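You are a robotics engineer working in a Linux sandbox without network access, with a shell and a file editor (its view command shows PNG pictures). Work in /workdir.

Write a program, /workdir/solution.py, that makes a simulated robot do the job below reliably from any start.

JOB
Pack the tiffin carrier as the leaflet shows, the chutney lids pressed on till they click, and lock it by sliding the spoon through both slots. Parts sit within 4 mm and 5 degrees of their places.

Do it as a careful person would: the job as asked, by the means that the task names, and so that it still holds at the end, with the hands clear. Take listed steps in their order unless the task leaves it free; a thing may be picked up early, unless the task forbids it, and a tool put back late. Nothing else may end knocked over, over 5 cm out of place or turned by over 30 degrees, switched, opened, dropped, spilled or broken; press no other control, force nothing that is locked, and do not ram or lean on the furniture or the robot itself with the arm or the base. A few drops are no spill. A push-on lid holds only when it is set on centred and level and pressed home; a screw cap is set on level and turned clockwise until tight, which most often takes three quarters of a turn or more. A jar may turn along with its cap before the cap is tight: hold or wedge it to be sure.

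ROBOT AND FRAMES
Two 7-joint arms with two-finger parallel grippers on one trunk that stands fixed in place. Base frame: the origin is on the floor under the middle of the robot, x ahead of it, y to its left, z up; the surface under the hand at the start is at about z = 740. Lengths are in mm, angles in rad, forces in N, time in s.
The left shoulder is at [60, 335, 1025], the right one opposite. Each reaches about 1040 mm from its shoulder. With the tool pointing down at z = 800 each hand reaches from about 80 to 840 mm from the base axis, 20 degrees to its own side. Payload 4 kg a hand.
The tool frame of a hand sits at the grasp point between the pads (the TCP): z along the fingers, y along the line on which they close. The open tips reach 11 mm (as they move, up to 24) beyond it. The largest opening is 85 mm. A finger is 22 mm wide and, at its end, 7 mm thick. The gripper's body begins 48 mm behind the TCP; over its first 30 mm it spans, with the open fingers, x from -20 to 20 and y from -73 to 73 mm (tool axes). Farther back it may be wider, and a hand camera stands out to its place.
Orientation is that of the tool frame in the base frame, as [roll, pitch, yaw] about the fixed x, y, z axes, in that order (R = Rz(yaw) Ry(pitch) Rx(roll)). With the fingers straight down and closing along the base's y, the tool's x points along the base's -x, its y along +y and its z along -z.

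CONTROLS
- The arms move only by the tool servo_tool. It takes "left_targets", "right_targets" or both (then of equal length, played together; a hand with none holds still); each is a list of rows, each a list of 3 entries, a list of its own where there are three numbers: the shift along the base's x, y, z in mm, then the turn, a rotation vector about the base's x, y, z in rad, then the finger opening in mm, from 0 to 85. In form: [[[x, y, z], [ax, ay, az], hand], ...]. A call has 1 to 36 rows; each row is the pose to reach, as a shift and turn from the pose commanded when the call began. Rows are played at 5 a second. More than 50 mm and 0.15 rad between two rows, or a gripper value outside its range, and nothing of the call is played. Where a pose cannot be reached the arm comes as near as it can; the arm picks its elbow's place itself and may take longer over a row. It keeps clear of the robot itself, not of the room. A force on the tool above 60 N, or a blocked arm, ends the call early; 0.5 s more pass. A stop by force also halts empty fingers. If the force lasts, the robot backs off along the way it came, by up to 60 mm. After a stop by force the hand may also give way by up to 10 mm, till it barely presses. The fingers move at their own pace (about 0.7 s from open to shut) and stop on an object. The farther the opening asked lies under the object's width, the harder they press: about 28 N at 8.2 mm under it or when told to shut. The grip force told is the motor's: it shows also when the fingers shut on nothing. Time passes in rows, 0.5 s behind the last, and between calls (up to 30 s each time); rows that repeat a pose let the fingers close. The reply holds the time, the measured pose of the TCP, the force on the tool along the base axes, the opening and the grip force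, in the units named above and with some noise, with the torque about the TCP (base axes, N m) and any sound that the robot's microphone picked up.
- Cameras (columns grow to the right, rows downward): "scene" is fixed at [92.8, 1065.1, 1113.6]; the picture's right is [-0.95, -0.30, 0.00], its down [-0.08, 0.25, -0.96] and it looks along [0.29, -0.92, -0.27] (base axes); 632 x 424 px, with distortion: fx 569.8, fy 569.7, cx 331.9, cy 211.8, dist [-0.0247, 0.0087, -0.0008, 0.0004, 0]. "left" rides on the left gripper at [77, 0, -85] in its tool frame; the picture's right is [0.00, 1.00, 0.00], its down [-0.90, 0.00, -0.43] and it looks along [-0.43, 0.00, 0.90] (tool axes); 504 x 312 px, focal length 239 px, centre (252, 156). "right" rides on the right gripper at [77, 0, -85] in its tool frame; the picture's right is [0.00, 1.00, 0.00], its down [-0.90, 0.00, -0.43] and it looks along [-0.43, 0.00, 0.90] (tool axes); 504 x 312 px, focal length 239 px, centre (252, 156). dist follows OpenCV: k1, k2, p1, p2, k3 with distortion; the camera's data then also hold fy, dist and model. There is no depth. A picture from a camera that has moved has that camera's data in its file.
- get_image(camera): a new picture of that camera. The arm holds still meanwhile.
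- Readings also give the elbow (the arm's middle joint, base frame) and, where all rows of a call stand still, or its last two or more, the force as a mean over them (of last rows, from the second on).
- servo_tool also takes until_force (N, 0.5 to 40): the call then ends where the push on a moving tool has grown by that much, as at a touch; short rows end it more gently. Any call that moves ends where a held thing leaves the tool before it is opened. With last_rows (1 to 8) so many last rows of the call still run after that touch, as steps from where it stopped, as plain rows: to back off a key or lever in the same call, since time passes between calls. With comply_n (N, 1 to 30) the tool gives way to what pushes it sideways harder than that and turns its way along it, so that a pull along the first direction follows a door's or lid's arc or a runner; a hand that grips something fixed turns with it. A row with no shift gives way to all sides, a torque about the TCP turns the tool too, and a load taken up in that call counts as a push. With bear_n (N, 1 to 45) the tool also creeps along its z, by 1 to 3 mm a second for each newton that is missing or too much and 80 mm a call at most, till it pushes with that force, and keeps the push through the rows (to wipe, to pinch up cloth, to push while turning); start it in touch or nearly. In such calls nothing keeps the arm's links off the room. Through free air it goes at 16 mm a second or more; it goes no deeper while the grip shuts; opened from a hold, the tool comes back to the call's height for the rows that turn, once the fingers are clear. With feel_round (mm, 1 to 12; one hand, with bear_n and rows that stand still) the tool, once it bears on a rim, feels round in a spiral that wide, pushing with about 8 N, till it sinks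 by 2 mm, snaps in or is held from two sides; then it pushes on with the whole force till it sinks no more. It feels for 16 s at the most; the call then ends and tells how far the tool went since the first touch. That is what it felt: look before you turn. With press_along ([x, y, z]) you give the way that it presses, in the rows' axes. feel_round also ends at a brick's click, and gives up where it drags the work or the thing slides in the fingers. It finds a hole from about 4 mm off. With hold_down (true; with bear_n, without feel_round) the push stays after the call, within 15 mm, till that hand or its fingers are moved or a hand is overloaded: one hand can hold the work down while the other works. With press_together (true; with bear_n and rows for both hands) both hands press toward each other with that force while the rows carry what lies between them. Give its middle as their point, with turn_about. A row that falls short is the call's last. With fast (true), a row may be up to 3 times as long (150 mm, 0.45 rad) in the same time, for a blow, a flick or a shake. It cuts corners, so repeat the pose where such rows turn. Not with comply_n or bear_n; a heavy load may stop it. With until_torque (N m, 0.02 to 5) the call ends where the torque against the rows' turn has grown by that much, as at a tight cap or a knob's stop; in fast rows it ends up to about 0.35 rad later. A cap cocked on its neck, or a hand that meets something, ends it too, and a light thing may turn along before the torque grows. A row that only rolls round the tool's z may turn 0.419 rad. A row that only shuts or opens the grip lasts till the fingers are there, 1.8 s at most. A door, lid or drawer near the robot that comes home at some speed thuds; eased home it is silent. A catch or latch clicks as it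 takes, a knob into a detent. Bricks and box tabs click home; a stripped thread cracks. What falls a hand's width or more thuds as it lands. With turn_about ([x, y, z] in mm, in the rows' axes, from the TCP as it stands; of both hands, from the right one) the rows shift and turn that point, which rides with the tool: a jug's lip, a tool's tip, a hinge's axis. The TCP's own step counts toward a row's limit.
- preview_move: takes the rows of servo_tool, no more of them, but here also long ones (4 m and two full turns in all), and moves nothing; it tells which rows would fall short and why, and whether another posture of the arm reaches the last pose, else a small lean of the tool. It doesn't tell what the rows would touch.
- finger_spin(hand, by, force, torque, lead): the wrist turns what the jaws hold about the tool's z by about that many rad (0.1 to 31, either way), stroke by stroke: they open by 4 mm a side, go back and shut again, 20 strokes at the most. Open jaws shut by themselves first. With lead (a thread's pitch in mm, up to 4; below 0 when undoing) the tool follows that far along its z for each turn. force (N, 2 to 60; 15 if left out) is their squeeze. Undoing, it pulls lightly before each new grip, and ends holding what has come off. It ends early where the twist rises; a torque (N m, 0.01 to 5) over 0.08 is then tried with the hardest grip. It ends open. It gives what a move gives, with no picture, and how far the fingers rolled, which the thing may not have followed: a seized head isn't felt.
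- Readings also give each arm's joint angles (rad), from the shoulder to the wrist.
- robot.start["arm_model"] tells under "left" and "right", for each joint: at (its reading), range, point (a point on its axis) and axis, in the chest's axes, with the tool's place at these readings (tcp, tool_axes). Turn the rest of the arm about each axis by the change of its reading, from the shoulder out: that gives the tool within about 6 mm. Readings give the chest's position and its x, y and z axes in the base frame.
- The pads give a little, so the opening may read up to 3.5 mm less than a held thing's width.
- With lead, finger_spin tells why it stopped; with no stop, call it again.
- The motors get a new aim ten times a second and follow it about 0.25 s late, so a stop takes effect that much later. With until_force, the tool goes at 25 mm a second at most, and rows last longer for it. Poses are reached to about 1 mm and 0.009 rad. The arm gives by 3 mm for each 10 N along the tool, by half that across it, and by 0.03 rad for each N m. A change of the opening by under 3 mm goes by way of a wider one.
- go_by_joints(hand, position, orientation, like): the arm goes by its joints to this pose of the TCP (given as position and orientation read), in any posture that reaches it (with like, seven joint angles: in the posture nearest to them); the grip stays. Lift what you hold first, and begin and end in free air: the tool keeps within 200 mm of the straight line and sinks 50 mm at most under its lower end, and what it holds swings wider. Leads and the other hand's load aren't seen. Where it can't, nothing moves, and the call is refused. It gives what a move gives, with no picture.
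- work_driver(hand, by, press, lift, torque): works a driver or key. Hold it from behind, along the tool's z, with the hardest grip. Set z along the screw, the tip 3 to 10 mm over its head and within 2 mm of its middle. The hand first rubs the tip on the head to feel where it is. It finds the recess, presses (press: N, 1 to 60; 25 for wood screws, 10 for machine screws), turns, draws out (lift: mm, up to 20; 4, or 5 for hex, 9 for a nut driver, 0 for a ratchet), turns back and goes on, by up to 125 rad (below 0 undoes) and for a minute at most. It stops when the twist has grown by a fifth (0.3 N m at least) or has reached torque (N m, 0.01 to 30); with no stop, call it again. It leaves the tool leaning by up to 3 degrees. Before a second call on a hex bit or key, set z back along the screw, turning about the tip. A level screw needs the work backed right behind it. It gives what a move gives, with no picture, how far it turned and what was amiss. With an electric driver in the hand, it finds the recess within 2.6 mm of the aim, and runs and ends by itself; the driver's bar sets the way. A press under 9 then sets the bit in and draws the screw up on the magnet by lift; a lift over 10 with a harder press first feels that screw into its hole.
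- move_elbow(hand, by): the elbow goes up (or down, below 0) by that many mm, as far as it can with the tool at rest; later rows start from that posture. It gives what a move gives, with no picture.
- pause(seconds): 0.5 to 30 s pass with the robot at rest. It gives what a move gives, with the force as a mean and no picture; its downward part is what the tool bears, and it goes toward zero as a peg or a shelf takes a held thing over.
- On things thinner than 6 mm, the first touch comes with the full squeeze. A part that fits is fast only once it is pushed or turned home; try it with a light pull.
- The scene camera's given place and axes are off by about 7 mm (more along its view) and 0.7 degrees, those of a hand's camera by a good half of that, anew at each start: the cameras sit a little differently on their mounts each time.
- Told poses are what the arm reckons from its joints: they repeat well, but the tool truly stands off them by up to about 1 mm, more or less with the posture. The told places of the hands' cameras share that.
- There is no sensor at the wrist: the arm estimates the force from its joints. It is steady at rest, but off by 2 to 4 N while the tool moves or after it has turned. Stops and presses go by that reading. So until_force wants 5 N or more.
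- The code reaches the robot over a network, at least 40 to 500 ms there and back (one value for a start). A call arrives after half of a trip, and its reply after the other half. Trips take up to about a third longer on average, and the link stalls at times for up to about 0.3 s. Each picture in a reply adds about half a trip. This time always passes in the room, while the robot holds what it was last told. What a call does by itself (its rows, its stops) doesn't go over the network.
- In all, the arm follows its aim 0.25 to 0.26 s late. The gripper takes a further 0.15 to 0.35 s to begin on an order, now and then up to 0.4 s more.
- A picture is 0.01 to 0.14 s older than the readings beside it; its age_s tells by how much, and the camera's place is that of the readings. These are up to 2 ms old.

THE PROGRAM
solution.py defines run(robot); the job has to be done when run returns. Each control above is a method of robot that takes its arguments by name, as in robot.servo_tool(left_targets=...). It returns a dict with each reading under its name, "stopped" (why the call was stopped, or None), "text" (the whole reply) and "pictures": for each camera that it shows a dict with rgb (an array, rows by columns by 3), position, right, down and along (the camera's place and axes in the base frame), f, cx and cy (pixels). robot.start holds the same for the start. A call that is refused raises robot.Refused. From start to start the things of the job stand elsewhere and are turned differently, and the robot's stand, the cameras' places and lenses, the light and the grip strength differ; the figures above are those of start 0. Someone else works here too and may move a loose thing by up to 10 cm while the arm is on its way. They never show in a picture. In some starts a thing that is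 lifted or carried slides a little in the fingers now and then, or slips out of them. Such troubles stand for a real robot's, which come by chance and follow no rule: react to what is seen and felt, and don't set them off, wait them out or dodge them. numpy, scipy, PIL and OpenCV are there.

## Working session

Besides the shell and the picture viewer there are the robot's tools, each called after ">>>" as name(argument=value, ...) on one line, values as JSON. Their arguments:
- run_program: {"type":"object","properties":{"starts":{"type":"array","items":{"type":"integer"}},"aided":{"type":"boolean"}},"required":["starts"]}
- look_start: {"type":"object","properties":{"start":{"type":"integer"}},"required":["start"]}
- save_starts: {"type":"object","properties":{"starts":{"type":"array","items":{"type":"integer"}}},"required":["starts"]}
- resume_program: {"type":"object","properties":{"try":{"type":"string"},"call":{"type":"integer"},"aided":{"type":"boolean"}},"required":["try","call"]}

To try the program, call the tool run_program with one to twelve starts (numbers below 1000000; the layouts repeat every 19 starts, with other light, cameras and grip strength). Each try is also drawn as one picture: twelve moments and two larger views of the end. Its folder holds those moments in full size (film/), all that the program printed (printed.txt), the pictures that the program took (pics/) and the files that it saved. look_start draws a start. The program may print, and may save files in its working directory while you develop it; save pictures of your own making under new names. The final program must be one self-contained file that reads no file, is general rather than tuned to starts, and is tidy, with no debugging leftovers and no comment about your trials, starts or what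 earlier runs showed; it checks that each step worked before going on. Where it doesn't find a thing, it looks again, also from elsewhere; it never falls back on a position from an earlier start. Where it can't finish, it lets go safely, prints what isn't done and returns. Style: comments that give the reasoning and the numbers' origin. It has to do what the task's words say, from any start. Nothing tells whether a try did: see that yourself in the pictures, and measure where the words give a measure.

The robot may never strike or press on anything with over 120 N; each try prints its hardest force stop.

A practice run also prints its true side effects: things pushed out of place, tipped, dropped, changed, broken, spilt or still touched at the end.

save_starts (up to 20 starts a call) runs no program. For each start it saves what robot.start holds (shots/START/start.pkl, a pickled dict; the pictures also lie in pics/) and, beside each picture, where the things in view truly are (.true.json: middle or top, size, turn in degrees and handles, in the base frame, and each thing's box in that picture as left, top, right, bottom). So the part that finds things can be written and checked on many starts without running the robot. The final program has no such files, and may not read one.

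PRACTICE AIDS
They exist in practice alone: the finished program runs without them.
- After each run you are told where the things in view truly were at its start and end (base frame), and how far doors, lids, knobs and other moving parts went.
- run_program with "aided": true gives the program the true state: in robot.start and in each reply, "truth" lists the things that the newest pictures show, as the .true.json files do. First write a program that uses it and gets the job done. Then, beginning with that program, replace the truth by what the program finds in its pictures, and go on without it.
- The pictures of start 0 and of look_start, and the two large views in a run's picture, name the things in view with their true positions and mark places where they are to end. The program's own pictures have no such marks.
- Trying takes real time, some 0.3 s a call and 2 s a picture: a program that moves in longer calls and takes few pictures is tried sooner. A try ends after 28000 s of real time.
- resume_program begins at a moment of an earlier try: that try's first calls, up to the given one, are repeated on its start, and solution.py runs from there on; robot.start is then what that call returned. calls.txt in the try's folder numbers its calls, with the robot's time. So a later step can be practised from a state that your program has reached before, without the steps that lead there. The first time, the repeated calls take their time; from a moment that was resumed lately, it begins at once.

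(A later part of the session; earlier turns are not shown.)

```bash
cd /workdir && cat src/d_arm.py src/e_calibrate.py src/f_steel.py src/g_colour.py
```

```text
# ---------------------------------------------------------------- arms

FAST = 220.0  # mm/s through free air
FINGERS_DOWN = np.diag([-1.0, 1.0, -1.0])
UPPER_ARM, FOREARM, WRIST_TO_TCP = 421.0, 314.0, 309.5  # from the arm model


def hand_pose(p, yaw, pitch=0.0, roll=0.0):
    """Fingers down, the camera looking along `yaw`. Pitch swings the tips that way,
    roll swings them along the line on which they close."""
    return Pose(p, turn(Z * yaw) @ turn(-Y * pitch) @ turn(X * roll) @ FINGERS_DOWN)


def lean_and_yaw(pose):
    """Split a tool orientation into a yaw and a lean (a level turn vector) after it."""
    fingers = pose.R[:, 2]
    lean = unit(np.cross(-Z, fingers)) * np.arccos(np.clip(-fingers[2], -1, 1))
    return lean, heading(-(turn(-lean) @ pose.R)[:, 0])


def pace(path, speed, turn_speed=0.65):
    """A path as rows 0.2 s apart, easing in and out. A row may span 50 mm and 0.15 rad."""
    places, turns = np.array([pose.p for pose in path]), Rotation.from_matrix([pose.R for pose in path])
    steps = np.maximum(np.linalg.norm(np.diff(places, axis=0), axis=1) / speed,
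                       (turns[1:] * turns[:-1].inv()).magnitude() / turn_speed)
    times = np.r_[0, (steps + 1e-6).cumsum()]
    shares = []
    while sum(shares) < times[-1] * 5:  # each call of 36 rows begins and ends at rest
        count = int(np.clip(np.ceil(times[-1] * 5 - sum(shares)) + 2, 3, 36))
        shares += [min(1, (min(row, count - 1 - row) + 0.5) / 2) for row in range(count)]
    at = np.minimum(np.cumsum(shares) / sum(shares), 1) * times[-1]
    return [Pose([np.interp(t, times, column) for column in places.T], R)
            for t, R in zip(at, Slerp(times, turns)(at).as_matrix())]


class Arm:
    def __init__(self, robot, side):
        self.robot, self.side = robot, side
        self.sign = 1 if side == "left" else -1
        self.shoulder = np.array([60.0, 335.0 * self.sign, 1025.0])
        self.mount = MOUNT
        self.home = hand_pose([380, 520 * self.sign, 1130], np.pi + 0.5 * self.sign)
        self.grip = 85.0
        self.bias = np.zeros(6)
        self.load = self.held = None  # the part in the fingers, and its pose in tool axes
        self.read(robot.start)

    def read(self, reply):
        self.reply = reply
        orientation = Rotation.from_euler("xyz", reply[self.side + "_orientation"]).as_matrix()
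        self.pose = Pose(reply[self.side + "_position"] + self.bias[:3], turn(self.bias[3:]) @ orientation)
        self.opening = reply[self.side + "_grip_width"]
        self.force = np.array(reply[self.side + "_wrist_force"])
        self.joints = np.array(reply[self.side + "_joint angles"])

    def wrist(self, pose):
        return pose.p - WRIST_TO_TCP * pose.R[:, 2] - self.shoulder

    def posture(self, pose):
        """Joint angles for a pose, with the elbow straight above the shoulder-wrist line."""
        wrist = self.wrist(pose)
        span, bearing = np.linalg.norm(wrist), heading(wrist)
        elbow = np.arccos(np.clip((span ** 2 - UPPER_ARM ** 2 - FOREARM ** 2) / (2 * UPPER_ARM * FOREARM), -1, 1))
        shoulder = np.arccos(wrist[2] / span) - np.arctan2(FOREARM * np.sin(elbow), UPPER_ARM + FOREARM * np.cos(elbow))
        forearm = turn(Z * bearing) @ turn(Y * (shoulder + elbow))
        local = forearm.T @ pose.R
        twist, bend = heading(local[:, 2]), np.arccos(np.clip(local[2, 2], -1, 1))
        if abs(twist) > np.pi / 2:
            twist, bend = wrap(twist + np.pi), -bend
        roll = heading((turn(-Y * bend) @ turn(-Z * twist) @ local)[:, 0])
        return np.array([-self.sign * bearing, shoulder, 0, elbow, -self.sign * twist, bend,
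                         self.sign * wrap(roll + np.pi)])

    def reaches(self, pose, margin=1.0):
        """Whether the joints stay well inside their ranges (2.53, 2.04 and 3.05 rad)."""
        q = self.posture(pose)
        return (0.3 * margin < q[3] < 2.53 - 0.07 * margin and abs(q[5]) < 2.04 - 0.12 * margin
                and abs(q[6] + q[4] * np.cos(q[5])) < 3.05 - 0.3 * margin)

    def winding(self, pose):
        """The yaw, counted so that it never passes the wrist's dead angle, where the camera
        looks away from the shoulder."""
        bearing = heading(self.wrist(pose))
        return bearing + (lean_and_yaw(pose)[1] - bearing) % (2 * np.pi)

    def between(self, start, goal, level_load=False):
        """Closely spaced poses on a straight way. With a level load the lean turns with the hand."""
        first, last = lean_and_yaw(start)[0], lean_and_yaw(goal)[0]
        yaw, swing = self.winding(start), self.winding(goal) - self.winding(start)
        count = 2 + int(max(np.linalg.norm(goal.p - start.p) / 15, (np.linalg.norm(last - first) + abs(swing)) / 0.1))
        poses = []
        for s in np.linspace(0, 1, count):
            lean = (turn(Z * level_load * swing * s) @ first * (1 - s)
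                    + turn(Z * level_load * swing * (s - 1)) @ last * s)
            poses.append(Pose(start.p + s * (goal.p - start.p), turn(lean) @ turn(Z * (yaw + s * swing)) @ FINGERS_DOWN))
        return poses

    def servo(self, poses, **options):
        """Play poses as rows. Returns why the call was stopped, or None."""
        rows = [[(pose.p - self.pose.p).tolist(), turn_vector(pose.R @ self.pose.R.T).tolist(), float(self.grip)]
                for pose in poses]
        self.read(self.robot.servo_tool(**{self.side + "_targets": rows}, **options))
        if self.load and "left the tool" in (self.reply["stopped"] or ""):
            raise Trouble(f"the {self.load.name} slipped out of the fingers")
        return self.reply["stopped"]

    def follow(self, path, speed):
        """Go through free air; anything that keeps the hand from its goal is Trouble."""
        poses = pace(path, speed)
        for first in range(0, len(poses), 36):
            part = poses[first:first + 36]
            stopped = self.servo(part)
            miss = part[-1].inv @ self.pose
            if stopped or np.linalg.norm(miss.p) > 5 or np.linalg.norm(turn_vector(miss.R)) > 0.04:
                raise Trouble(f"the {self.side} hand did not get there: {stopped or 'it fell short'}")

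    def move(self, goal, speed=100.0):
        self.follow(self.between(self.pose, goal), speed)

    def feel_to(self, goal, force=7.0, near=2.0):
        """Go gently till the hand gets there or meets something. Returns the way that is left.

        The force is off by up to 4 N on the move, so a stop counts only when it comes twice
        at one place, or `near` the goal.
        """
        stop = np.inf
        while True:
            poses = pace([self.pose, goal], 24.0)
            stopped = self.servo(poses[:36], until_force=force)
            left = np.linalg.norm(goal.p - self.pose.p)
            if left < near or left > stop - 1.5 or not stopped and len(poses) <= 36:
                return left
            stop = left

        self.grip = np.clip(opening, 0, 85)
        self.servo([self.pose])

    def unwind(self, pose):
        """Go by the joints to the plain elbow-up posture that `posture` assumes."""
        self.read(self.robot.go_by_joints(
            hand=self.side, position=pose.p.tolist(), like=self.posture(pose).tolist(),
            orientation=Rotation.from_matrix(pose.R).as_euler("xyz").tolist()))

    def raise_elbow(self):
        """Over many moves the elbow wanders to the side, where `reaches` no longer holds."""
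        if abs(self.joints[2]) > 0.5:
            self.read(self.robot.move_elbow(hand=self.side, by=200))

    def settle(self):
        self.read(self.robot.pause(seconds=0.5))

    def look(self):
        """A picture at rest: the hand still drifts by about 1 mm as a move ends.

        The camera's told place is steadier than the TCP reading and differs from it by
        about 1 mm, so the readings are brought to agree with it.
        """
        self.settle()
        view = View(self.robot.get_image(camera=self.side)["pictures"][self.side], self.opening, self.mount)
        self.bias += 0.3 * np.r_[view.tool.p - self.pose.p, turn_vector(view.tool.R @ self.pose.R.T)]
        self.read(self.reply)
        return view


# ---------------------------------------------------------------- camera calibration

def leaflet_pose(foot_x, yaw, lean=30 * DEG):
    """The leaning sheet: x is its normal, y runs along its foot, z up its face."""
    return Pose([foot_x, 150, TABLE], turn(Z * yaw) @ turn(Y * lean))


def sheet_points(sheet, cells, pitch):
    """Base frame places of the cells of a flattened picture of the sheet."""
    return sheet @ (cells[..., :1] * pitch * Y - 450 * Y + cells[..., 1:] * pitch * Z)


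def flatten(view, sheet, pitch):
    """The sheet's plane as seen square on, evened in brightness, and which part of it shows."""
    cells = np.dstack(np.meshgrid(np.arange(900 // pitch), np.arange(300 // pitch)))
    points = sheet_points(sheet, cells, pitch)
    grey = cv2.GaussianBlur(sample(view.rgb.mean(2), view.project(points)), (0, 0), 1)
    mean = cv2.GaussianBlur(grey, (0, 0), 12 / pitch)
    shown = cv2.erode(view.sees(points).astype(np.uint8), np.ones((9, 9)), borderValue=0)
    return np.clip((grey - mean) / (mean + 10), -0.5, 0.5), shown


def find_leaflet(views):
    """The plane on which the print looks the same from all views."""
    def agreement(sheet):
        flats = [flatten(view, sheet, 4) for view in views]
        return sum((a * b)[m & n > 0].sum() / np.sqrt((a * a)[m & n > 0].sum() * (b * b)[m & n > 0].sum() + 100)
                   for (a, m), (b, n) in itertools.combinations(flats, 2))

    foot = max(range(450, 850, 12), key=lambda x: agreement(leaflet_pose(x, 0)))
    return max((leaflet_pose(foot + dx, yaw * DEG) for dx in (-12, -6, 0, 6, 12) for yaw in range(-6, 7, 3)),
               key=agreement)


def match_print(views, sheet, far):
    """Corners of the print seen in two views: (view, pixels, view, pixels) for each pair."""
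    pitch, window, matches = 1.5, (17, 17), []
    flats = [flatten(view, sheet, pitch) for view in views]
    flats = [(view, (128 + 250 * flat).astype(np.uint8), shown) for view, (flat, shown) in zip(views, flats)]
    for (one, a, m), (two, b, n) in itertools.combinations(flats, 2):
        corners = cv2.goodFeaturesToTrack(a, 60, 0.05, 12, mask=cv2.erode(m & n, np.ones((11, 11))))
        if corners is None:
            continue
        corners = corners.reshape(-1, 2)
        moved = cv2.calcOpticalFlowPyrLK(a, b, corners, None, winSize=window, maxLevel=2 if far else 1)[0]
        good = np.array([np.linalg.norm(p - q) < (15 if far else 3) and cv2.matchTemplate(
            cv2.getRectSubPix(a, window, p), cv2.getRectSubPix(b, window, q), cv2.TM_CCOEFF_NORMED)[0, 0] > 0.9
            for p, q in zip(corners, moved)])
        if good.sum() > 3:
            matches.append((one, one.project(sheet_points(sheet, corners[good], pitch)),
                            two, two.project(sheet_points(sheet, moved[good], pitch))))
    return matches


def pad_edges(opening):
    """The pads' clearest edges; their rounded corners stand back by 1.3 mm."""
    half, tip = opening / 2, tip_reach(opening)
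    return mirrored([line((9.7, half + 1.5, tip - 1.3), (9.7, half + 5.5, tip - 1.3), 0.5),
                     line((-6, half, tip), (6, half, tip)),
                     line((-10.7, half, tip - 25), (-10.7, half, tip - 6)),
                     line((11, half + 6.7, tip - 13), (11, half + 6.7, tip - 5)),
                     line((11, half + 2, tip - 37.2), (11, half + 6, tip - 37.2), 1)], Y)


def calibrate(views, sheet):
    """The camera's true mount, and the leaflet's plane.

    The stated mount is off by several mm and half a degree. The print, seen as the hand
    turns, fixes the camera's axes; the pads in its picture fix its place on the hand.
    """
    slack = np.array([4, 4, 6, 0.01, 0.01, 0.01, 20, 0.002, 0.05])
    state = np.zeros(9)
    pads = pad_edges(np.mean([view.opening for view in views]))

    def unpack(state):
        s = state * slack
        return MOUNT.nudged(s[:6]), sheet.nudged([s[6], 0, 0, 0, s[7], s[8]])

    def errors(state):
        mount, plane = unpack(state)
        for view in views:
            view.camera = view.tool @ mount
        misses = np.concatenate([one.on_plane(a, plane.p, plane.R[:, 0]) - two.on_plane(b, plane.p, plane.R[:, 0])
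                                 for one, a, two, b in matches]) @ plane.R[:, 1:]
        pad_misses = ((views[0].project(views[0].tool @ pads[:, 0]) - pad_pixels) * normals).sum(1)
        return np.r_[misses.ravel() / 2, pad_misses * pad_weight, state]

    for reach, pad_weight in ((12, 0.2), (6, 0.6), (3, 2), (2, 2)):
        mount, plane = unpack(state)
        for view in views:
            view.remount(mount)
        matches = match_print(views, plane, far=reach > 6)
        if sum(len(match[1]) for match in matches) < 30:
            raise Trouble("the leaflet's print can't be made out")
        pixels, normals = views[0].outline(views[0].tool @ pads)
        gaps = np.median([view.find_edges(pixels, normals, reach)[0] for view in views], axis=0)
        pad_pixels = pixels + normals * gaps[:, None]
        state = least_squares(errors, state, loss="soft_l1", f_scale=0.3).x
    mount, plane = unpack(state)
    for view in views:
        view.remount(mount)
    return mount, plane


# ---------------------------------------------------------------- the steel parts

# Sizes measured on the parts. Each has its origin under its middle and x through its lugs.
TIN_RADIUS, TIN_WALL, TIN_HEIGHT, TIN_FLOOR, DIVIDER_TOP = 68.0, 1.7, 56.0, 6.0, 23.0
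TIN_BORE = 64.0  # as the fingers feel it
KNOB_RADIUS, KNOB_TOP, COVER_TOP = 17.5, 22.0, 6.0
UPRIGHT_IN, UPRIGHT_OUT, UPRIGHT_HALF, UPRIGHT_TOP = 70.0, 73.0, 13.0, 210.0
SLOT_Z, SLOT_HALF_WIDTH, SLOT_HALF_HEIGHT = 190.0, 7.75, 3.85
SPOON_TIP = -112.5
TRAY = TABLE + 4.0

DIVIDERS = {  # end points, from above
    "red": [(level(k * 60 * DEG) * 3, level(k * 60 * DEG) * 65) for k in range(6)],
    "yellow": [(-65 * Y, 65 * Y)] + [(-57 * X + y * Y, 57 * X + y * Y) for y in (-32.5, 32.5)],
    "green": [],
}


def lug_edges(z):
    return mirrored([line((69, 15, z), (80, 15, z), 1.5), line((68, 20, z), (80, 20, z), 1.5),
                     line((80, 15, z), (80, 20, z), 1.5)], X, Y)


def fittings_model(colour):
    """The dividers or rings inside a tin, by which the three tins differ."""
    inside = [line(a, b, 5) + DIVIDER_TOP * Z + side * np.cross(Z, unit(b - a))
              for a, b in DIVIDERS[colour] for side in (-0.8, 0.8)]
    inside = np.concatenate(inside or [ring(radius, 14.5, 4) + x * X for x in (-32, 32) for radius in (24.5, 27.5)])

    def model(eye):
        points = inside[:, 0]
        at_rim = points + (eye - points) * ((TIN_HEIGHT - points[:, 2:]) / (eye[2] - points[:, 2:]))
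        return inside[apart(at_rim, 0) < TIN_RADIUS - 4]
    return model


def tin_model(colour):
    fittings = fittings_model(colour)
    outside = [ring(TIN_RADIUS, TIN_HEIGHT, 5), ring(TIN_RADIUS - TIN_WALL, TIN_HEIGHT, 5), lug_edges(51)]
    return lambda eye: np.concatenate(outside + [fittings(eye)])


def cover_model(eye):
    return np.concatenate([ring(TIN_RADIUS, COVER_TOP), ring(KNOB_RADIUS, KNOB_TOP), lug_edges(COVER_TOP)])


def upright_edges(eye, bottom):
    """Outline and slot of the face that each upright turns to the camera."""
    edges = []
    for side in (-1, 1):
        x = side * (UPRIGHT_IN if side * eye[0] < UPRIGHT_IN else UPRIGHT_OUT)
        low, high = SLOT_Z - SLOT_HALF_HEIGHT, SLOT_Z + SLOT_HALF_HEIGHT
        edges += [line((x, UPRIGHT_HALF, bottom), (x, UPRIGHT_HALF, 196), 3),
                  line((x, UPRIGHT_HALF, 197), (x, 4, UPRIGHT_TOP)),
                  line((x, SLOT_HALF_WIDTH, low), (x, SLOT_HALF_WIDTH, high))]
        edges += [line((x, 0, z), (x, y, z)) for y, z in ((4, UPRIGHT_TOP), (7, low), (7, high))]
    return mirrored(edges, Y)


def frame_model(eye):
    base = ring(72.5, 6.0)
    return np.concatenate([base[abs(base[:, 0, 1]) > UPRIGHT_HALF], upright_edges(eye, 12)])


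def spoon_model(eye):
    """The spoon's outline; its origin is the middle of its bar's thickness, x points to the bowl."""
    bowl = ring(20, 0) * [23 / 20, 16 / 20, 1] + 89.5 * X
    bar = mirrored([line((-104, 5.5, 0), (66, 5.5, 0), 4), line((SPOON_TIP, 3, 0), (-105, 5.5, 0)),
                    line((SPOON_TIP, 0, 0), (SPOON_TIP, 3, 0), 1)], Y)
    # The outline follows the bar's lower edge on the camera's side, else its upper edge.
    bar[..., 2] = np.where(bar[..., 1] * (eye[1] - bar[..., 1]) > 0, -1.5, 1.5)
    return np.concatenate([bar, bowl[bowl[:, 0, 0] > 69]])


def tray_rim(half_x, half_y):
    """The top of a tray's rim: 3 mm thick, 12 high, its corners rounded by 15."""
    edges = []
    for inset in (0, 3):
        corner = ring(15 - inset, 12)
        edges += [line((half_x - inset, 0, 12), (half_x - inset, half_y - 15, 12), 3),
                  line((0, half_y - inset, 12), (half_x - 15, half_y - inset, 12), 3),
                  corner[(corner[:, 0, :2] > 0).all(1)] + [half_x - 15, half_y - 15, 0]]
    return mirrored(edges, X, Y)


def white_tray_fittings():
    """The tops of the two egg cradles and the two spoon rests."""
    cradle = mirrored([line((x, 13, 15), (x, 33, 15)) for x in (23, 26)]
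                      + [line((0, y, 15), (26, y, 15)) for y in (30, 33)], X, Y)
    rest = mirrored([line((0, 4, 15.5), (14, 4, 15.5)), line((14, 0, 15.5), (14, 4, 15.5))], X, Y)
    return np.concatenate([cradle + [x, -95, 0] for x in (-91.5, -21.5)] + [rest + [113, y, 0] for y in (-45, 83)])


def find_anywhere(views, edges, count):
    """The likeliest places on the table for a level outline."""
    places = np.dstack(np.meshgrid(np.arange(100, 860, 2), np.arange(-620, 860, 2), 0)).astype(float)
    cells = (edges[:, 0, 1::-1] / 2).round().astype(int)
    half = abs(cells).max()
    score = np.zeros(places.shape[:2], np.float32)
    for view in views:
        nx, ny = view.outline(edges + view.camera.p * [1, 1, 0])[1].T
        template = np.zeros((2 * half + 1, 2 * half + 1, 2), np.float32)
        np.add.at(template, tuple(cells.T + half), np.c_[nx * nx - ny * ny, 2 * nx * ny])
        seen = sample(view.edge_map(1.5), view.project(places + edges[0, 0, 2] * Z))
        score = np.maximum(score, sum(cv2.filter2D(seen[..., k], -1, template[..., k]) for k in (0, 1)))
    peaks = score == cv2.dilate(score, np.ones((41, 41)))
    return places[peaks][np.argsort(-score[peaks])[:count]]


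# ---------------------------------------------------------------- the coloured parts

TINTS = {"pakoda": (0.42, 0.5), "egg": (0.31, 0.17), "red": (0.75, -0.05), "green": (-0.54, 0.32)}
POT_RADIUS, POT_HEIGHT, CAP_RADIUS, CAP_HEIGHT = 23.0, 32.0, 26.0, 10.0
# All pakodas have the same lumps; this hull was fitted to their outlines from all sides.
PAKODA_LUMPS = np.array([
    (-4.4, 6.9, 0), (-10.6, -9.2, 0.4), (-13.8, -0.9, 1.2), (-9.3, -11.4, 2.5), (-14.4, -3.9, 2.6),
    (13.3, 4.8, 3.5), (13.4, -7.9, 3.8), (-1.2, -14, 4.2), (-12.7, -9.2, 4.4), (9, -13.8, 5),
    (-16.3, 2.3, 5.5), (-2.2, 13.3, 6.4), (-10.8, 10, 7.2), (3.6, -15, 8.4), (8.1, -14.5, 8.5),
    (7.4, 14, 9), (-7.8, -12.9, 9.4), (16.5, -3.6, 10.2), (9.4, 12.4, 10.8), (11.1, -13, 11.1),
    (16.3, 2.5, 11.3), (15.8, -6.5, 11.9), (-5.2, 13.3, 12.2), (1.7, 14.3, 12.6), (-13.2, 8.2, 12.6),
    (-15.5, -2.5, 12.8), (-9.5, -9.7, 15), (15.3, 2.4, 15.6), (-13.8, 2.6, 15.8), (-8, 10.4, 16.8),
    (1.2, 12.6, 17.1), (4.5, -11.5, 18.4), (7.5, -8.3, 20), (7.9, 5.9, 20.2), (8.8, -4.1, 20.9),
    (1.8, -9.7, 21.1)])


def lathe(*profile):
    """Points on a round thing, given (radius, z) pairs."""
    return np.concatenate([ring(radius, z)[:, 0] for radius, z in profile])


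def pakoda_surface():
    """To the fingers a pakoda is a smooth dome, 24 high on a foot of 34 by 30."""
    return lathe(*[(15 * np.cos(a), 24 * np.sin(a)) for a in np.linspace(0, 1.4, 6)]) * [17 / 15, 1, 1]


def egg_surface():
    """Pointed end along x, dipping by 20 degrees as the egg lies when at rest."""
    along, around = np.meshgrid(np.linspace(0, np.pi, 25), np.linspace(0, 2 * np.pi, 24, endpoint=False))
    radius = 21 * np.sin(along) * (1 - 0.08 * np.cos(along))
    points = np.dstack([27.4 * np.cos(along), radius * np.cos(around), radius * np.sin(around)])
    return Pose(20.5 * Z, turn(20 * DEG * Y)) @ points.reshape(-1, 3)


def find_patches(views, tint, z, smallest, largest):
    """Middles of the patches of a tint, seen on a level plane, whose radius lies in this range."""
    places = np.dstack(np.meshgrid(np.arange(120, 860, 2), np.arange(-620, 760, 2), z)).astype(float)
    amount = sum(sample(view.tinted(tint).rgb[..., 0] * view.clear, view.project(places)) for view in views)
    count = sum(view.sees(places).astype(int) for view in views)
    mask = (amount > 50 * np.maximum(count, 1)).astype(np.uint8)
    outlines, family = cv2.findContours(mask, cv2.RETR_CCOMP, cv2.CHAIN_APPROX_SIMPLE)
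    for k, outline in enumerate(outlines):  # a highlight makes a hole
        if family[0, k, 3] >= 0 and cv2.contourArea(outline) < 500:
            cv2.drawContours(mask, outlines, k, 1, -1)
    radius = 2 * cv2.GaussianBlur(cv2.distanceTransform(mask, cv2.DIST_L2, 5), (0, 0), 1)
    peaks = (radius == cv2.dilate(radius, np.ones((19, 19)))) & (radius > smallest) & (radius < largest)
    return places[peaks]
```

```bash
cd /workdir && cat src/h_parts.py src/i_bench.py src/j_plan.py
```

```text
# ---------------------------------------------------------------- the parts and how to hold them

ROUND = np.inf
Grip = namedtuple("Grip", "cost hand width")  # `hand` is the tool's pose in the part's axes


def pinch(point, width, bite, yaw, pitch=0.0, roll=0.0, cost=0.0, aside=None):
    """A grip on a point with the pads' lowest corner `bite` below it. The point lies `aside`
    of the pads' middle; if they lean, then toward that corner."""
    if aside is None:
        aside = np.clip(15 * pitch, -6, 6)
    depth = (bite - abs(np.sin(pitch)) * (11 - np.sign(pitch) * aside)) / np.cos(pitch)
    hand = hand_pose(point, yaw, pitch, roll) @ Pose([-aside, 0, depth - tip_reach(width)])
    return Grip(cost + (pitch / (18 * DEG)) ** 2 + (roll / (7 * DEG)) ** 2, hand, width)


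def angles(limit, step):
    return np.arange(-limit, limit + 1, step) * DEG


def tin_grips():
    """By the wall, a quarter turn from the lugs, so that the hand clears the uprights."""
    wall = (TIN_RADIUS + TIN_BORE) / 2
    return [pinch((0, y, TIN_HEIGHT - 12), TIN_RADIUS - TIN_BORE, 16, yaw, pitch, cost=10 * abs(pitch), aside=0)
            for y in (-wall, wall) for yaw in (0, np.pi) for pitch in angles(20, 10)]


def pakoda_grips():
    """At its foot, since higher up the dome is squeezed out of the fingers. Inside the tin's
    wall they only fit across its short side, or nearly; the other grips are for setting it aside."""
    skews = [(skew, 7, (-4, 0, 4)) for skew in angles(16, 8)]
    skews += [(skew * DEG, 14, (0,)) for skew in (-75, -60, -45, -30, 30, 45, 60, 75, 90)]
    return [pinch(7 * Z, 2 * np.hypot(15 * np.cos(skew), 17 * np.sin(skew)), 4.5, side + skew, pitch, aside=aside,
                  cost=min(3, (skew / (10 * DEG)) ** 2) + abs(aside - 8 * pitch) / 4)
            for side in (0, np.pi) for skew, step, asides in skews for pitch in angles(42, step) for aside in asides]


def pakoda_nudges():
    """By the crown, which stands above the dividers. The pads' lower edges meet the dome."""
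    def width(pitch, aside):
        edge = 18.5 + (11 - np.sign(pitch) * aside) * abs(np.sin(pitch))
        return 30 * np.sqrt(1 - edge ** 2 / (24 ** 2 + (17 * np.tan(pitch)) ** 2))

    return [pinch(21 * Z, width(pitch, aside), 2.5, side + skew, pitch, aside=aside,
                  cost=abs(skew) + abs(aside - 8 * pitch) / 2)
            for side in (0, np.pi) for skew in angles(30, 15) for pitch in angles(35, 7) for aside in (-3, 0, 3)]


def egg_grips(bite):
    return [pinch(20 * Z, 2 * np.hypot(20.5 * np.cos(yaw), 27 * np.sin(yaw)), bite, yaw, pitch, roll,
                  2 * np.sin(2 * yaw) ** 2 + np.sin(yaw) ** 2)
            for yaw in angles(180, 15)[1:] for pitch in angles(32, 8) for roll in angles(14, 7)]


def round_grips(radius, z, bite, most_pitch):
    return [pinch(z * Z, 2 * radius, bite, 0, pitch, cost=8 * abs(pitch)) for pitch in angles(most_pitch, 8)]


class Part:
    """One loose thing: its looks, its shape, the ways to hold it and where it was last seen.

    `turns` is the number of yaws in which it looks the same.
    `squeeze` is how far under its width the fingers are told to close (8.2 mm give 28 N).
    """

    def __init__(self, name, surface, turns, grips=(), model=None, tint=None, squeeze=10.0, nudges=()):
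        self.name, self.surface, self.turns, self.squeeze = name, surface, turns, squeeze
        self.model, self.tint = model or silhouette(surface), TINTS.get(tint)
        self.grips, self.nudges = (sorted(ways, key=lambda grip: grip.cost) for ways in (grips, nudges or grips))
        self.spins = [Pose.flat((0, 0, 0), yaw) for yaw in (angles(180, 15)[1:] if turns == ROUND else [0])]
        self.radius, self.height = apart(surface, 0).max(), surface[:, 2].max()
        self.least_score = 0.4 if tint else 0.15
        self.finger_floor = 0.0  # of a tin: how deep the fingers may go in it
        self.pose = None
        self.places = None  # once it is in a tin: the poses that it may have there, in the tin's axes

    def shown_in(self, views, pose):
        """Those of the views that would show most of it at this pose, prepared for its tint."""
        views = [view for view in views if view.sees(pose @ self.surface[::7]).mean() > 0.4]
        return [view.tinted(self.tint) for view in views] if self.tint else views

    def sight(self, views, guess, span, sweep, rise=0.2, tilt=0.001):
        """Search within `span` and `sweep` of a guess, then refine. Returns pose and score."""
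        views = self.shown_in(views, guess)
        if not views:
            return guess, 0.0
        step = 2.0
        sweep = min(sweep, np.pi / self.turns)
        yaws = np.linspace(-sweep, sweep, 1 + 2 * int(np.ceil(sweep * self.radius / (1.6 * step))))
        pose = search_edges(views, self.model, guess, span, step, yaws)[0]
        slack = [4, 4, rise, tilt, tilt, 0.001 if self.turns == ROUND else 0.1]
        pose = fit_edges(views, self.model, pose, slack, (3, 2, 1.5, 1.5))[0]
        return pose, search_edges(views, self.model, pose, 0, step, blur=1.0)[1]

    def sight_held(self, view, guess):
        """Like `sight`, between the fingers. They shade a coloured part, so its plain edges count too."""
        if not self.tint:
            return self.sight([view], guess, 4, 0.0, 2, 0.05)
        views = [view, view.tinted(self.tint)]
        pose = search_edges(views, self.model, guess, 6, 1.0)[0]
        pose = fit_edges(views, self.model, pose, [4, 4, 0.2, 0.001, 0.001, 0.001], (3, 2, 1.5))[0]
        return pose, search_edges(views, self.model, pose, 0, 1.0, blur=1.0)[1]


def make_frame():
    heights = np.arange(6, UPRIGHT_TOP + 1, 4.0)
    halves = np.interp(heights, [197, UPRIGHT_TOP], [UPRIGHT_HALF, 4])
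    uprights = [(x, half * share, z) for z, half in zip(heights, halves)
                for share in (0, 0.5, 1) for x in (UPRIGHT_IN, UPRIGHT_OUT)]
    surface = np.concatenate([np.unique(mirrored([uprights], X, Y), axis=0), lathe((72.5, 8))])
    return Part("frame", surface, 2, model=frame_model)


def make_tin(colour):
    wall = lathe(*[(TIN_BORE, z) for z in (26, 36, 46, TIN_HEIGHT)],
                 *[(TIN_RADIUS, z) for z in (0, 14, 28, 42, TIN_HEIGHT)])
    tin = Part(colour + " tin", np.concatenate([wall, lug_edges(51)[::2, 0]]), 2, tin_grips(), tin_model(colour))
    tin.finger_floor = DIVIDER_TOP + 1.5 if DIVIDERS[colour] else 0.0
    return tin


def make_cover():
    surface = np.concatenate([lathe((TIN_RADIUS, 0), (TIN_RADIUS, COVER_TOP), (KNOB_RADIUS, KNOB_TOP)),
                              lug_edges(COVER_TOP)[::2, 0]])
    grips = [pinch(15 * Z, 2 * KNOB_RADIUS, 6, yaw, pitch) for yaw in angles(180, 30)[1:] for pitch in angles(16, 8)]
    return Part("tiffin lid", surface, 2, grips, cover_model)


def make_pakoda():
    return Part("pakoda", pakoda_surface(), 1, pakoda_grips(), silhouette(PAKODA_LUMPS), "pakoda", 8, pakoda_nudges())


def make_egg():
    return Part("egg", egg_surface(), 1, egg_grips(7), tint="egg", squeeze=8, nudges=egg_grips(2))


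def make_pot(colour):
    surface = lathe((20.5, 0), (22.3, 2.5), (22.7, 12), (22.8, 22), (POT_RADIUS, POT_HEIGHT))
    return Part(colour + " pot", surface, ROUND, round_grips(POT_RADIUS, 23, 8, 24), tint=colour)


def make_cap(colour):
    surface = lathe((CAP_RADIUS, 0), (CAP_RADIUS, 5), (CAP_RADIUS, CAP_HEIGHT))
    return Part(colour + " pot lid", surface, ROUND, round_grips(CAP_RADIUS, 6, 4.5, 16), tint=colour)


def make_spoon():
    outline = spoon_model(100 * Z)[:, 0] * [1, 1, 0]
    return Part("spoon", np.concatenate([outline + 2 * Z, outline - 2 * Z]), 1, model=spoon_model)


# ---------------------------------------------------------------- what stands where

WHITE_TRAY, RED_TRAY = (138, 148), (154, 174)  # half sizes
TO_THE_RIGHT = -np.pi / 2
CELL = 5.0  # of the height map


class Bench:
    """The things on the table, as last seen."""

    def __init__(self):
        self.frame, self.cover, self.spoon = make_frame(), make_cover(), make_spoon()
        self.tins = {colour: make_tin(colour) for colour in DIVIDERS}
        self.pakodas = [copy.copy(pakoda) for pakoda in [make_pakoda()] * 6]
        self.eggs = [copy.copy(egg) for egg in [make_egg()] * 2]
        self.pots = {colour: make_pot(colour) for colour in ("green", "red")}
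        self.caps = {colour: make_cap(colour) for colour in self.pots}
        self.loose = [*self.tins.values(), self.cover, self.spoon, *self.pakodas, *self.eggs,
                      *self.pots.values(), *self.caps.values()]
        self.packed = [self.frame]
        self.top = self.frame  # the uppermost steel part in the frame
        self.trays = {}
        self.fixed = np.zeros((0, 3))

    def obstacles(self, *without):
        parts = [part for part in self.loose + self.packed if part.pose and part not in without]
        return np.concatenate([self.fixed] + [part.pose @ part.surface for part in parts])

    def floor(self, p):
        on_tray = any((abs(pose.inv @ p)[:2] < size).all() for size, pose in self.trays.items())
        return TRAY if on_tray else TABLE

    def standing(self, pose):
        return Pose.flat([*pose.p[:2], self.floor(pose.p)], pose.yaw)

    def heights(self, load=None, berth=0):
        """A function that tells how high things stand within 20 mm of given points.
        The frame counts as a pillar of radius `berth`."""
        def cells(points):
            return tuple(np.clip((points[:, :2] + [200, 900]) / CELL, 0, [259, 379]).astype(int).T)

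        points = self.obstacles(load)
        if berth and self.frame.pose:
            pillar = lathe(*[(radius, UPRIGHT_TOP) for radius in range(10, berth, 20)])
            points = np.concatenate([points, self.frame.pose @ pillar])
        grid = np.full((260, 380), TRAY + 40)  # as high as an egg, should one have been moved
        np.maximum.at(grid, cells(points), points[:, 2])
        grid = cv2.dilate(grid, np.ones((9, 9)))
        return lambda points: grid[cells(points)]

    def note_trays(self, views):
        for size in (WHITE_TRAY, RED_TRAY):
            rim = tray_rim(*size)
            fittings = white_tray_fittings() if size == WHITE_TRAY else rim[:0]
            edges = np.concatenate([rim, fittings])
            tray = Part("tray", edges[:, 0], 1, model=lambda eye: edges[::5])
            guesses = [Pose.flat(p + TABLE * Z, yaw) for yaw in angles(4, 4)
                       for p in find_anywhere(views, Pose.flat(TABLE * Z, yaw) @ rim, 1)]
            self.trays[size] = max((tray.sight(views, guess, 6, 2 * DEG) for guess in guesses), key=score_of)[0]
            self.fixed = np.concatenate([self.fixed, self.trays[size] @ tray.surface])

    def note_leaflet(self, views, sheet):
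        """The sheet is 460 wide, and stands where the views agree on what its plane shows."""
        pitch = 4
        flats = [flatten(view, sheet, pitch) for view in views]
        agreement = sum((a * b * m * n)[:60].sum(0) for (a, m), (b, n) in itertools.combinations(flats, 2))
        agreement = np.minimum(agreement / np.percentile(agreement, 70), 1)
        first = np.convolve(agreement, np.ones(460 // pitch), "valid").argmax()
        cells = np.dstack(np.meshgrid(np.arange(first - 6, first + 460 // pitch + 6, 2), np.arange(0, 78, 2)))
        self.fixed = np.concatenate([self.fixed, sheet_points(sheet, cells, pitch).reshape(-1, 3)])

    def note_all(self, views):
        self.note_steel(views)
        self.note_spoon(views)
        self.note_coloured(views)

    def note_steel(self, views):
        """Find the frame with what is packed in it, and the tins and lid that are still loose."""
        def sightings(part, z, rim):
            places = find_anywhere(views, ring(rim[0], z + rim[1]), 6)
            return [part.sight(views, Pose(p + z * Z), 4, np.pi) for p in places]

        rims = {self.frame: (72.5, 6), self.cover: (TIN_RADIUS, COVER_TOP)}
        tin_rim = (TIN_RADIUS - TIN_WALL / 2, TIN_HEIGHT)
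        z = self.top.pose.p[2] if self.top.pose else TABLE
        self.shift_stack(max(sightings(self.top, z, rims.get(self.top, tin_rim)), key=score_of)[0])
        if self.cover in self.loose:
            pose = max(sightings(self.cover, TRAY, rims[self.cover]), key=score_of)[0]
            self.cover.pose = facing(self.standing(pose), TO_THE_RIGHT)
        colours = [colour for colour, tin in self.tins.items() if tin in self.loose]
        scores = []
        for colour in colours:
            tin = self.tins[colour]
            scores.append([(pose, score and score + search_edges(
                tin.shown_in(views, pose), fittings_model(colour), pose, 2, 1)[1])
                for pose, score in sightings(tin, TRAY, tin_rim)])
        order = max(itertools.permutations(range(6), len(colours)),
                    key=lambda order: sum(row[k][1] for row, k in zip(scores, order)))
        for colour, row, k in zip(colours, scores, order):
            self.tins[colour].pose = facing(self.standing(row[k][0]), TO_THE_RIGHT)

    def note_spoon(self, views):
        if self.spoon in self.loose:
            on_rests = self.trays[WHITE_TRAY] @ Pose.flat((113, 0, 17), -np.pi / 2)
            self.spoon.pose = self.spoon.sight(views, on_rests, 4, 2 * DEG)[0]

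    def sightings(self, part, views, z):
        """Everything in the views that could be this coloured part standing at about this height."""
        found = []
        for p in find_patches(views, part.tint, z + part.height / 2, 0.45 * part.radius, 1.3 * part.radius):
            pose, score = part.sight(views, Pose([*p[:2], z]), 8, np.pi, rise=2)
            inside = pose @ ring(0.55 * part.radius, 0.8 * part.height)[:, 0]
            seen = np.concatenate([sample(view.chroma, view.project(inside))[view.sees(inside)] for view in views])
            if score > 0.4 and len(seen):
                seen = seen[np.argsort(np.linalg.norm(seen, axis=1))[len(seen) // 2:]].mean(0)
                if min([*TINTS.values(), (0.08, 0.04)], key=lambda tint: apart(seen, tint)) == part.tint:
                    found.append((pose, score))
        return found

    def note_coloured(self, views):
        """Give each loose coloured part the best sighting that no other part explains better."""
        parts = [part for part in self.loose if part.tint]
        found = [(score, name, pose) for name, part in {part.name: part for part in parts}.items()
                 for pose, score in self.sightings(part, views, TABLE + 2)
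                 if apart(pose.p, self.frame.pose.p) > TIN_RADIUS + 10]
        for part in parts:
            part.pose = None
        for score, name, pose in sorted(found, key=lambda entry: -entry[0]):
            waiting = [part for part in parts if part.name == name and not part.pose]
            if waiting and all(apart(part.pose.p, pose.p) > 22 for part in parts if part.pose):
                waiting[0].pose = self.standing(pose)

    def note_packed(self, part):
        self.loose.remove(part)
        self.packed.append(part)

    def shift_stack(self, pose):
        """The uppermost steel part was seen at this pose; all that is packed went with it."""
        pose = Pose.flat([*pose.p[:2], self.top.pose.p[2] if self.top.pose else TABLE], pose.yaw)
        if self.top.pose:
            pose = facing(pose, self.top.pose.yaw)
            shift = pose @ self.top.pose.inv
            for part in self.packed:
                part.pose = shift @ part.pose
        self.top.pose = pose

    def note_stack(self, views, span=8):
        """Bring the frame and its contents up to date from close views."""
        pose, score = self.top.sight(views, self.top.pose, span, span / 100)
        if score < self.top.least_score:
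            raise Trouble("the frame is not where it was")
        self.shift_stack(pose)
        if self.top is not self.frame:
            bottom = min(self.top.pose.p[2] - TABLE + TIN_HEIGHT, 172)
            self.frame.pose = fit_edges(views, lambda eye: upright_edges(eye, bottom), self.frame.pose,
                                        [0.5, 0.5, 0.01, 1e-4, 1e-4, 0.007], (3, 2, 1.5))[0]


def facing(pose, yaw):
    """Of a pose and its twin half a turn away, the one that is nearer to this yaw."""
    return pose @ Pose.flat((0, 0, 0), np.pi * (abs(wrap(pose.yaw - yaw)) > np.pi / 2))


def score_of(sighting):
    return sighting[1]


# ---------------------------------------------------------------- planning

HOVER = 50.0  # the last look is taken this far above a grip or a place

# `take` is the hand's pose in the part's axes, `goal` the part's pose where it is let go.
Plan = namedtuple("Plan", "cost arm grip take goal")


def crowding(arm, hand, width, obstacles, lift):
    """The cost of a hand pose: 0 with room to spare, infinite if blocked or out of reach."""
    if not (arm.reaches(hand) and arm.reaches(hand + lift * Z)):
        return np.inf
    room = clearance(hand, width + 5, obstacles)
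    return 24 / room - 2 if room > 0.8 else np.inf


def nearby(points, p):
    return points[apart(points, p) < 120 + 0.9 * (points[:, 2] - TABLE)]


def ways_to_take(arm, part, pose, grip, obstacles):
    takes = [spin @ grip.hand for spin in part.spins]
    return [(crowding(arm, pose @ take, grip.width, obstacles, HOVER + 20), take) for take in takes]


def ways_to_put(arm, part, grips, places, obstacles, finger_floor=0.0):
    """For each grip that serves: its cost, the grip, and its (cost, part pose) choices.

    The fingers stay above `finger_floor`; the part drops what is then left of the way.
    """
    obstacles, found = nearby(obstacles, places[0].p), []
    lift = max(obstacles[apart(obstacles, places[0].p) < 120, 2].max(initial=0) + 30 - places[0].p[2], HOVER + 20)
    for grip in grips:
        if found and grip.cost > min(entry[0] for entry in found) + 12:
            break
        drop = max(0, finger_floor - (places[0] @ grip.hand @ hand_points(grip.width))[:, 2].min())
        goals = [place @ spin + drop * Z for place in places for spin in part.spins]
        goals = [(crowding(arm, goal @ grip.hand, grip.width, obstacles, lift), goal) for goal in goals]
        goals = [(grip.cost + cost + drop / 2, goal) for cost, goal in goals if cost < np.inf]
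        if goals:
            found.append((min(cost for cost, _ in goals), grip, goals))
    return sorted(found, key=lambda entry: entry[0])


def plan_transfer(arm, part, pose, puts, obstacles):
    """The cheapest way for one arm to take the part at `pose` to one of `puts`."""
    obstacles = nearby(obstacles, pose.p)
    best = Plan(np.inf, arm, None, None, None)
    for least, grip, goals in puts:
        if least >= best.cost:
            break
        takes = [(cost, take, arm.winding(pose @ take))
                 for cost, take in ways_to_take(arm, part, pose, grip, obstacles) if least + cost < best.cost]
        for put_cost, goal in goals if takes else ():
            winding = arm.winding(goal @ grip.hand)
            for take_cost, take, first_winding in takes:
                cost = take_cost + put_cost + 0.3 * abs(winding - first_winding)
                if cost < best.cost:
                    best = Plan(cost, arm, grip, take, goal @ grip.hand @ take.inv)
    return best


def best_transfer(part, pose, puts, obstacles):
    return min((plan_transfer(arm, part, pose, puts[arm], obstacles) for arm in puts), key=lambda plan: plan.cost)


def free_spots(bench, part, count=4):
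    """Roomy places on the white tray, which lies between the arms."""
    spots = bench.trays[WHITE_TRAY] @ [(x, y, 4) for x in range(-90, 91, 10) for y in range(-100, 101, 10)]
    obstacles = bench.obstacles(part)
    room = np.array([apart(obstacles, spot).min() for spot in spots])
    for _ in range(count):
        spot = spots[room.argmax()]
        if room.max() > part.radius + 8:
            yield np.array([*spot[:2], TRAY])
        room[apart(spots, spot) < 45] = 0


def easy_grips(arm, part, obstacles, count=20):
    obstacles = nearby(obstacles, part.pose.p)
    costs = [grip.cost + min(cost for cost, _ in ways_to_take(arm, part, part.pose, grip, obstacles))
             for grip in part.grips]
    return [part.grips[k] for k in sorted(np.argsort(costs)[:count]) if costs[k] < np.inf]


def plan_move(bench, part, puts):
    """The next transfer of a part: straight to its place if one arm can do that with ease,
    else to a free spot from where it can be gripped anew."""
    obstacles = bench.obstacles(part)
    best = best_transfer(part, part.pose, puts, obstacles)
    direct, detour = True, 6.0
    easiest = min((put[0][0] for put in puts.values() if put), default=np.inf)
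    if best.cost > easiest + detour and part.tint:
        total = best.cost
        grips = {arm: easy_grips(arm, part, obstacles) for arm in puts}
        yaws = [0] if part.turns == ROUND else angles(180, 45)[1:]
        for spot, yaw in itertools.product(free_spots(bench, part), yaws):
            pose = Pose.flat(spot, yaw)
            aside = {arm: ways_to_put(arm, part, grips[arm], [pose], obstacles) for arm in puts}
            plan = best_transfer(part, part.pose, aside, obstacles)
            if plan.cost + detour + easiest < total - 0.5:
                cost = plan.cost + detour + best_transfer(part, pose, puts, obstacles).cost
                if cost < total:
                    best, total, direct = plan, cost, False
    if best.cost == np.inf:
        raise Trouble(f"no way to grip and place the {part.name}")
    return best, direct
```

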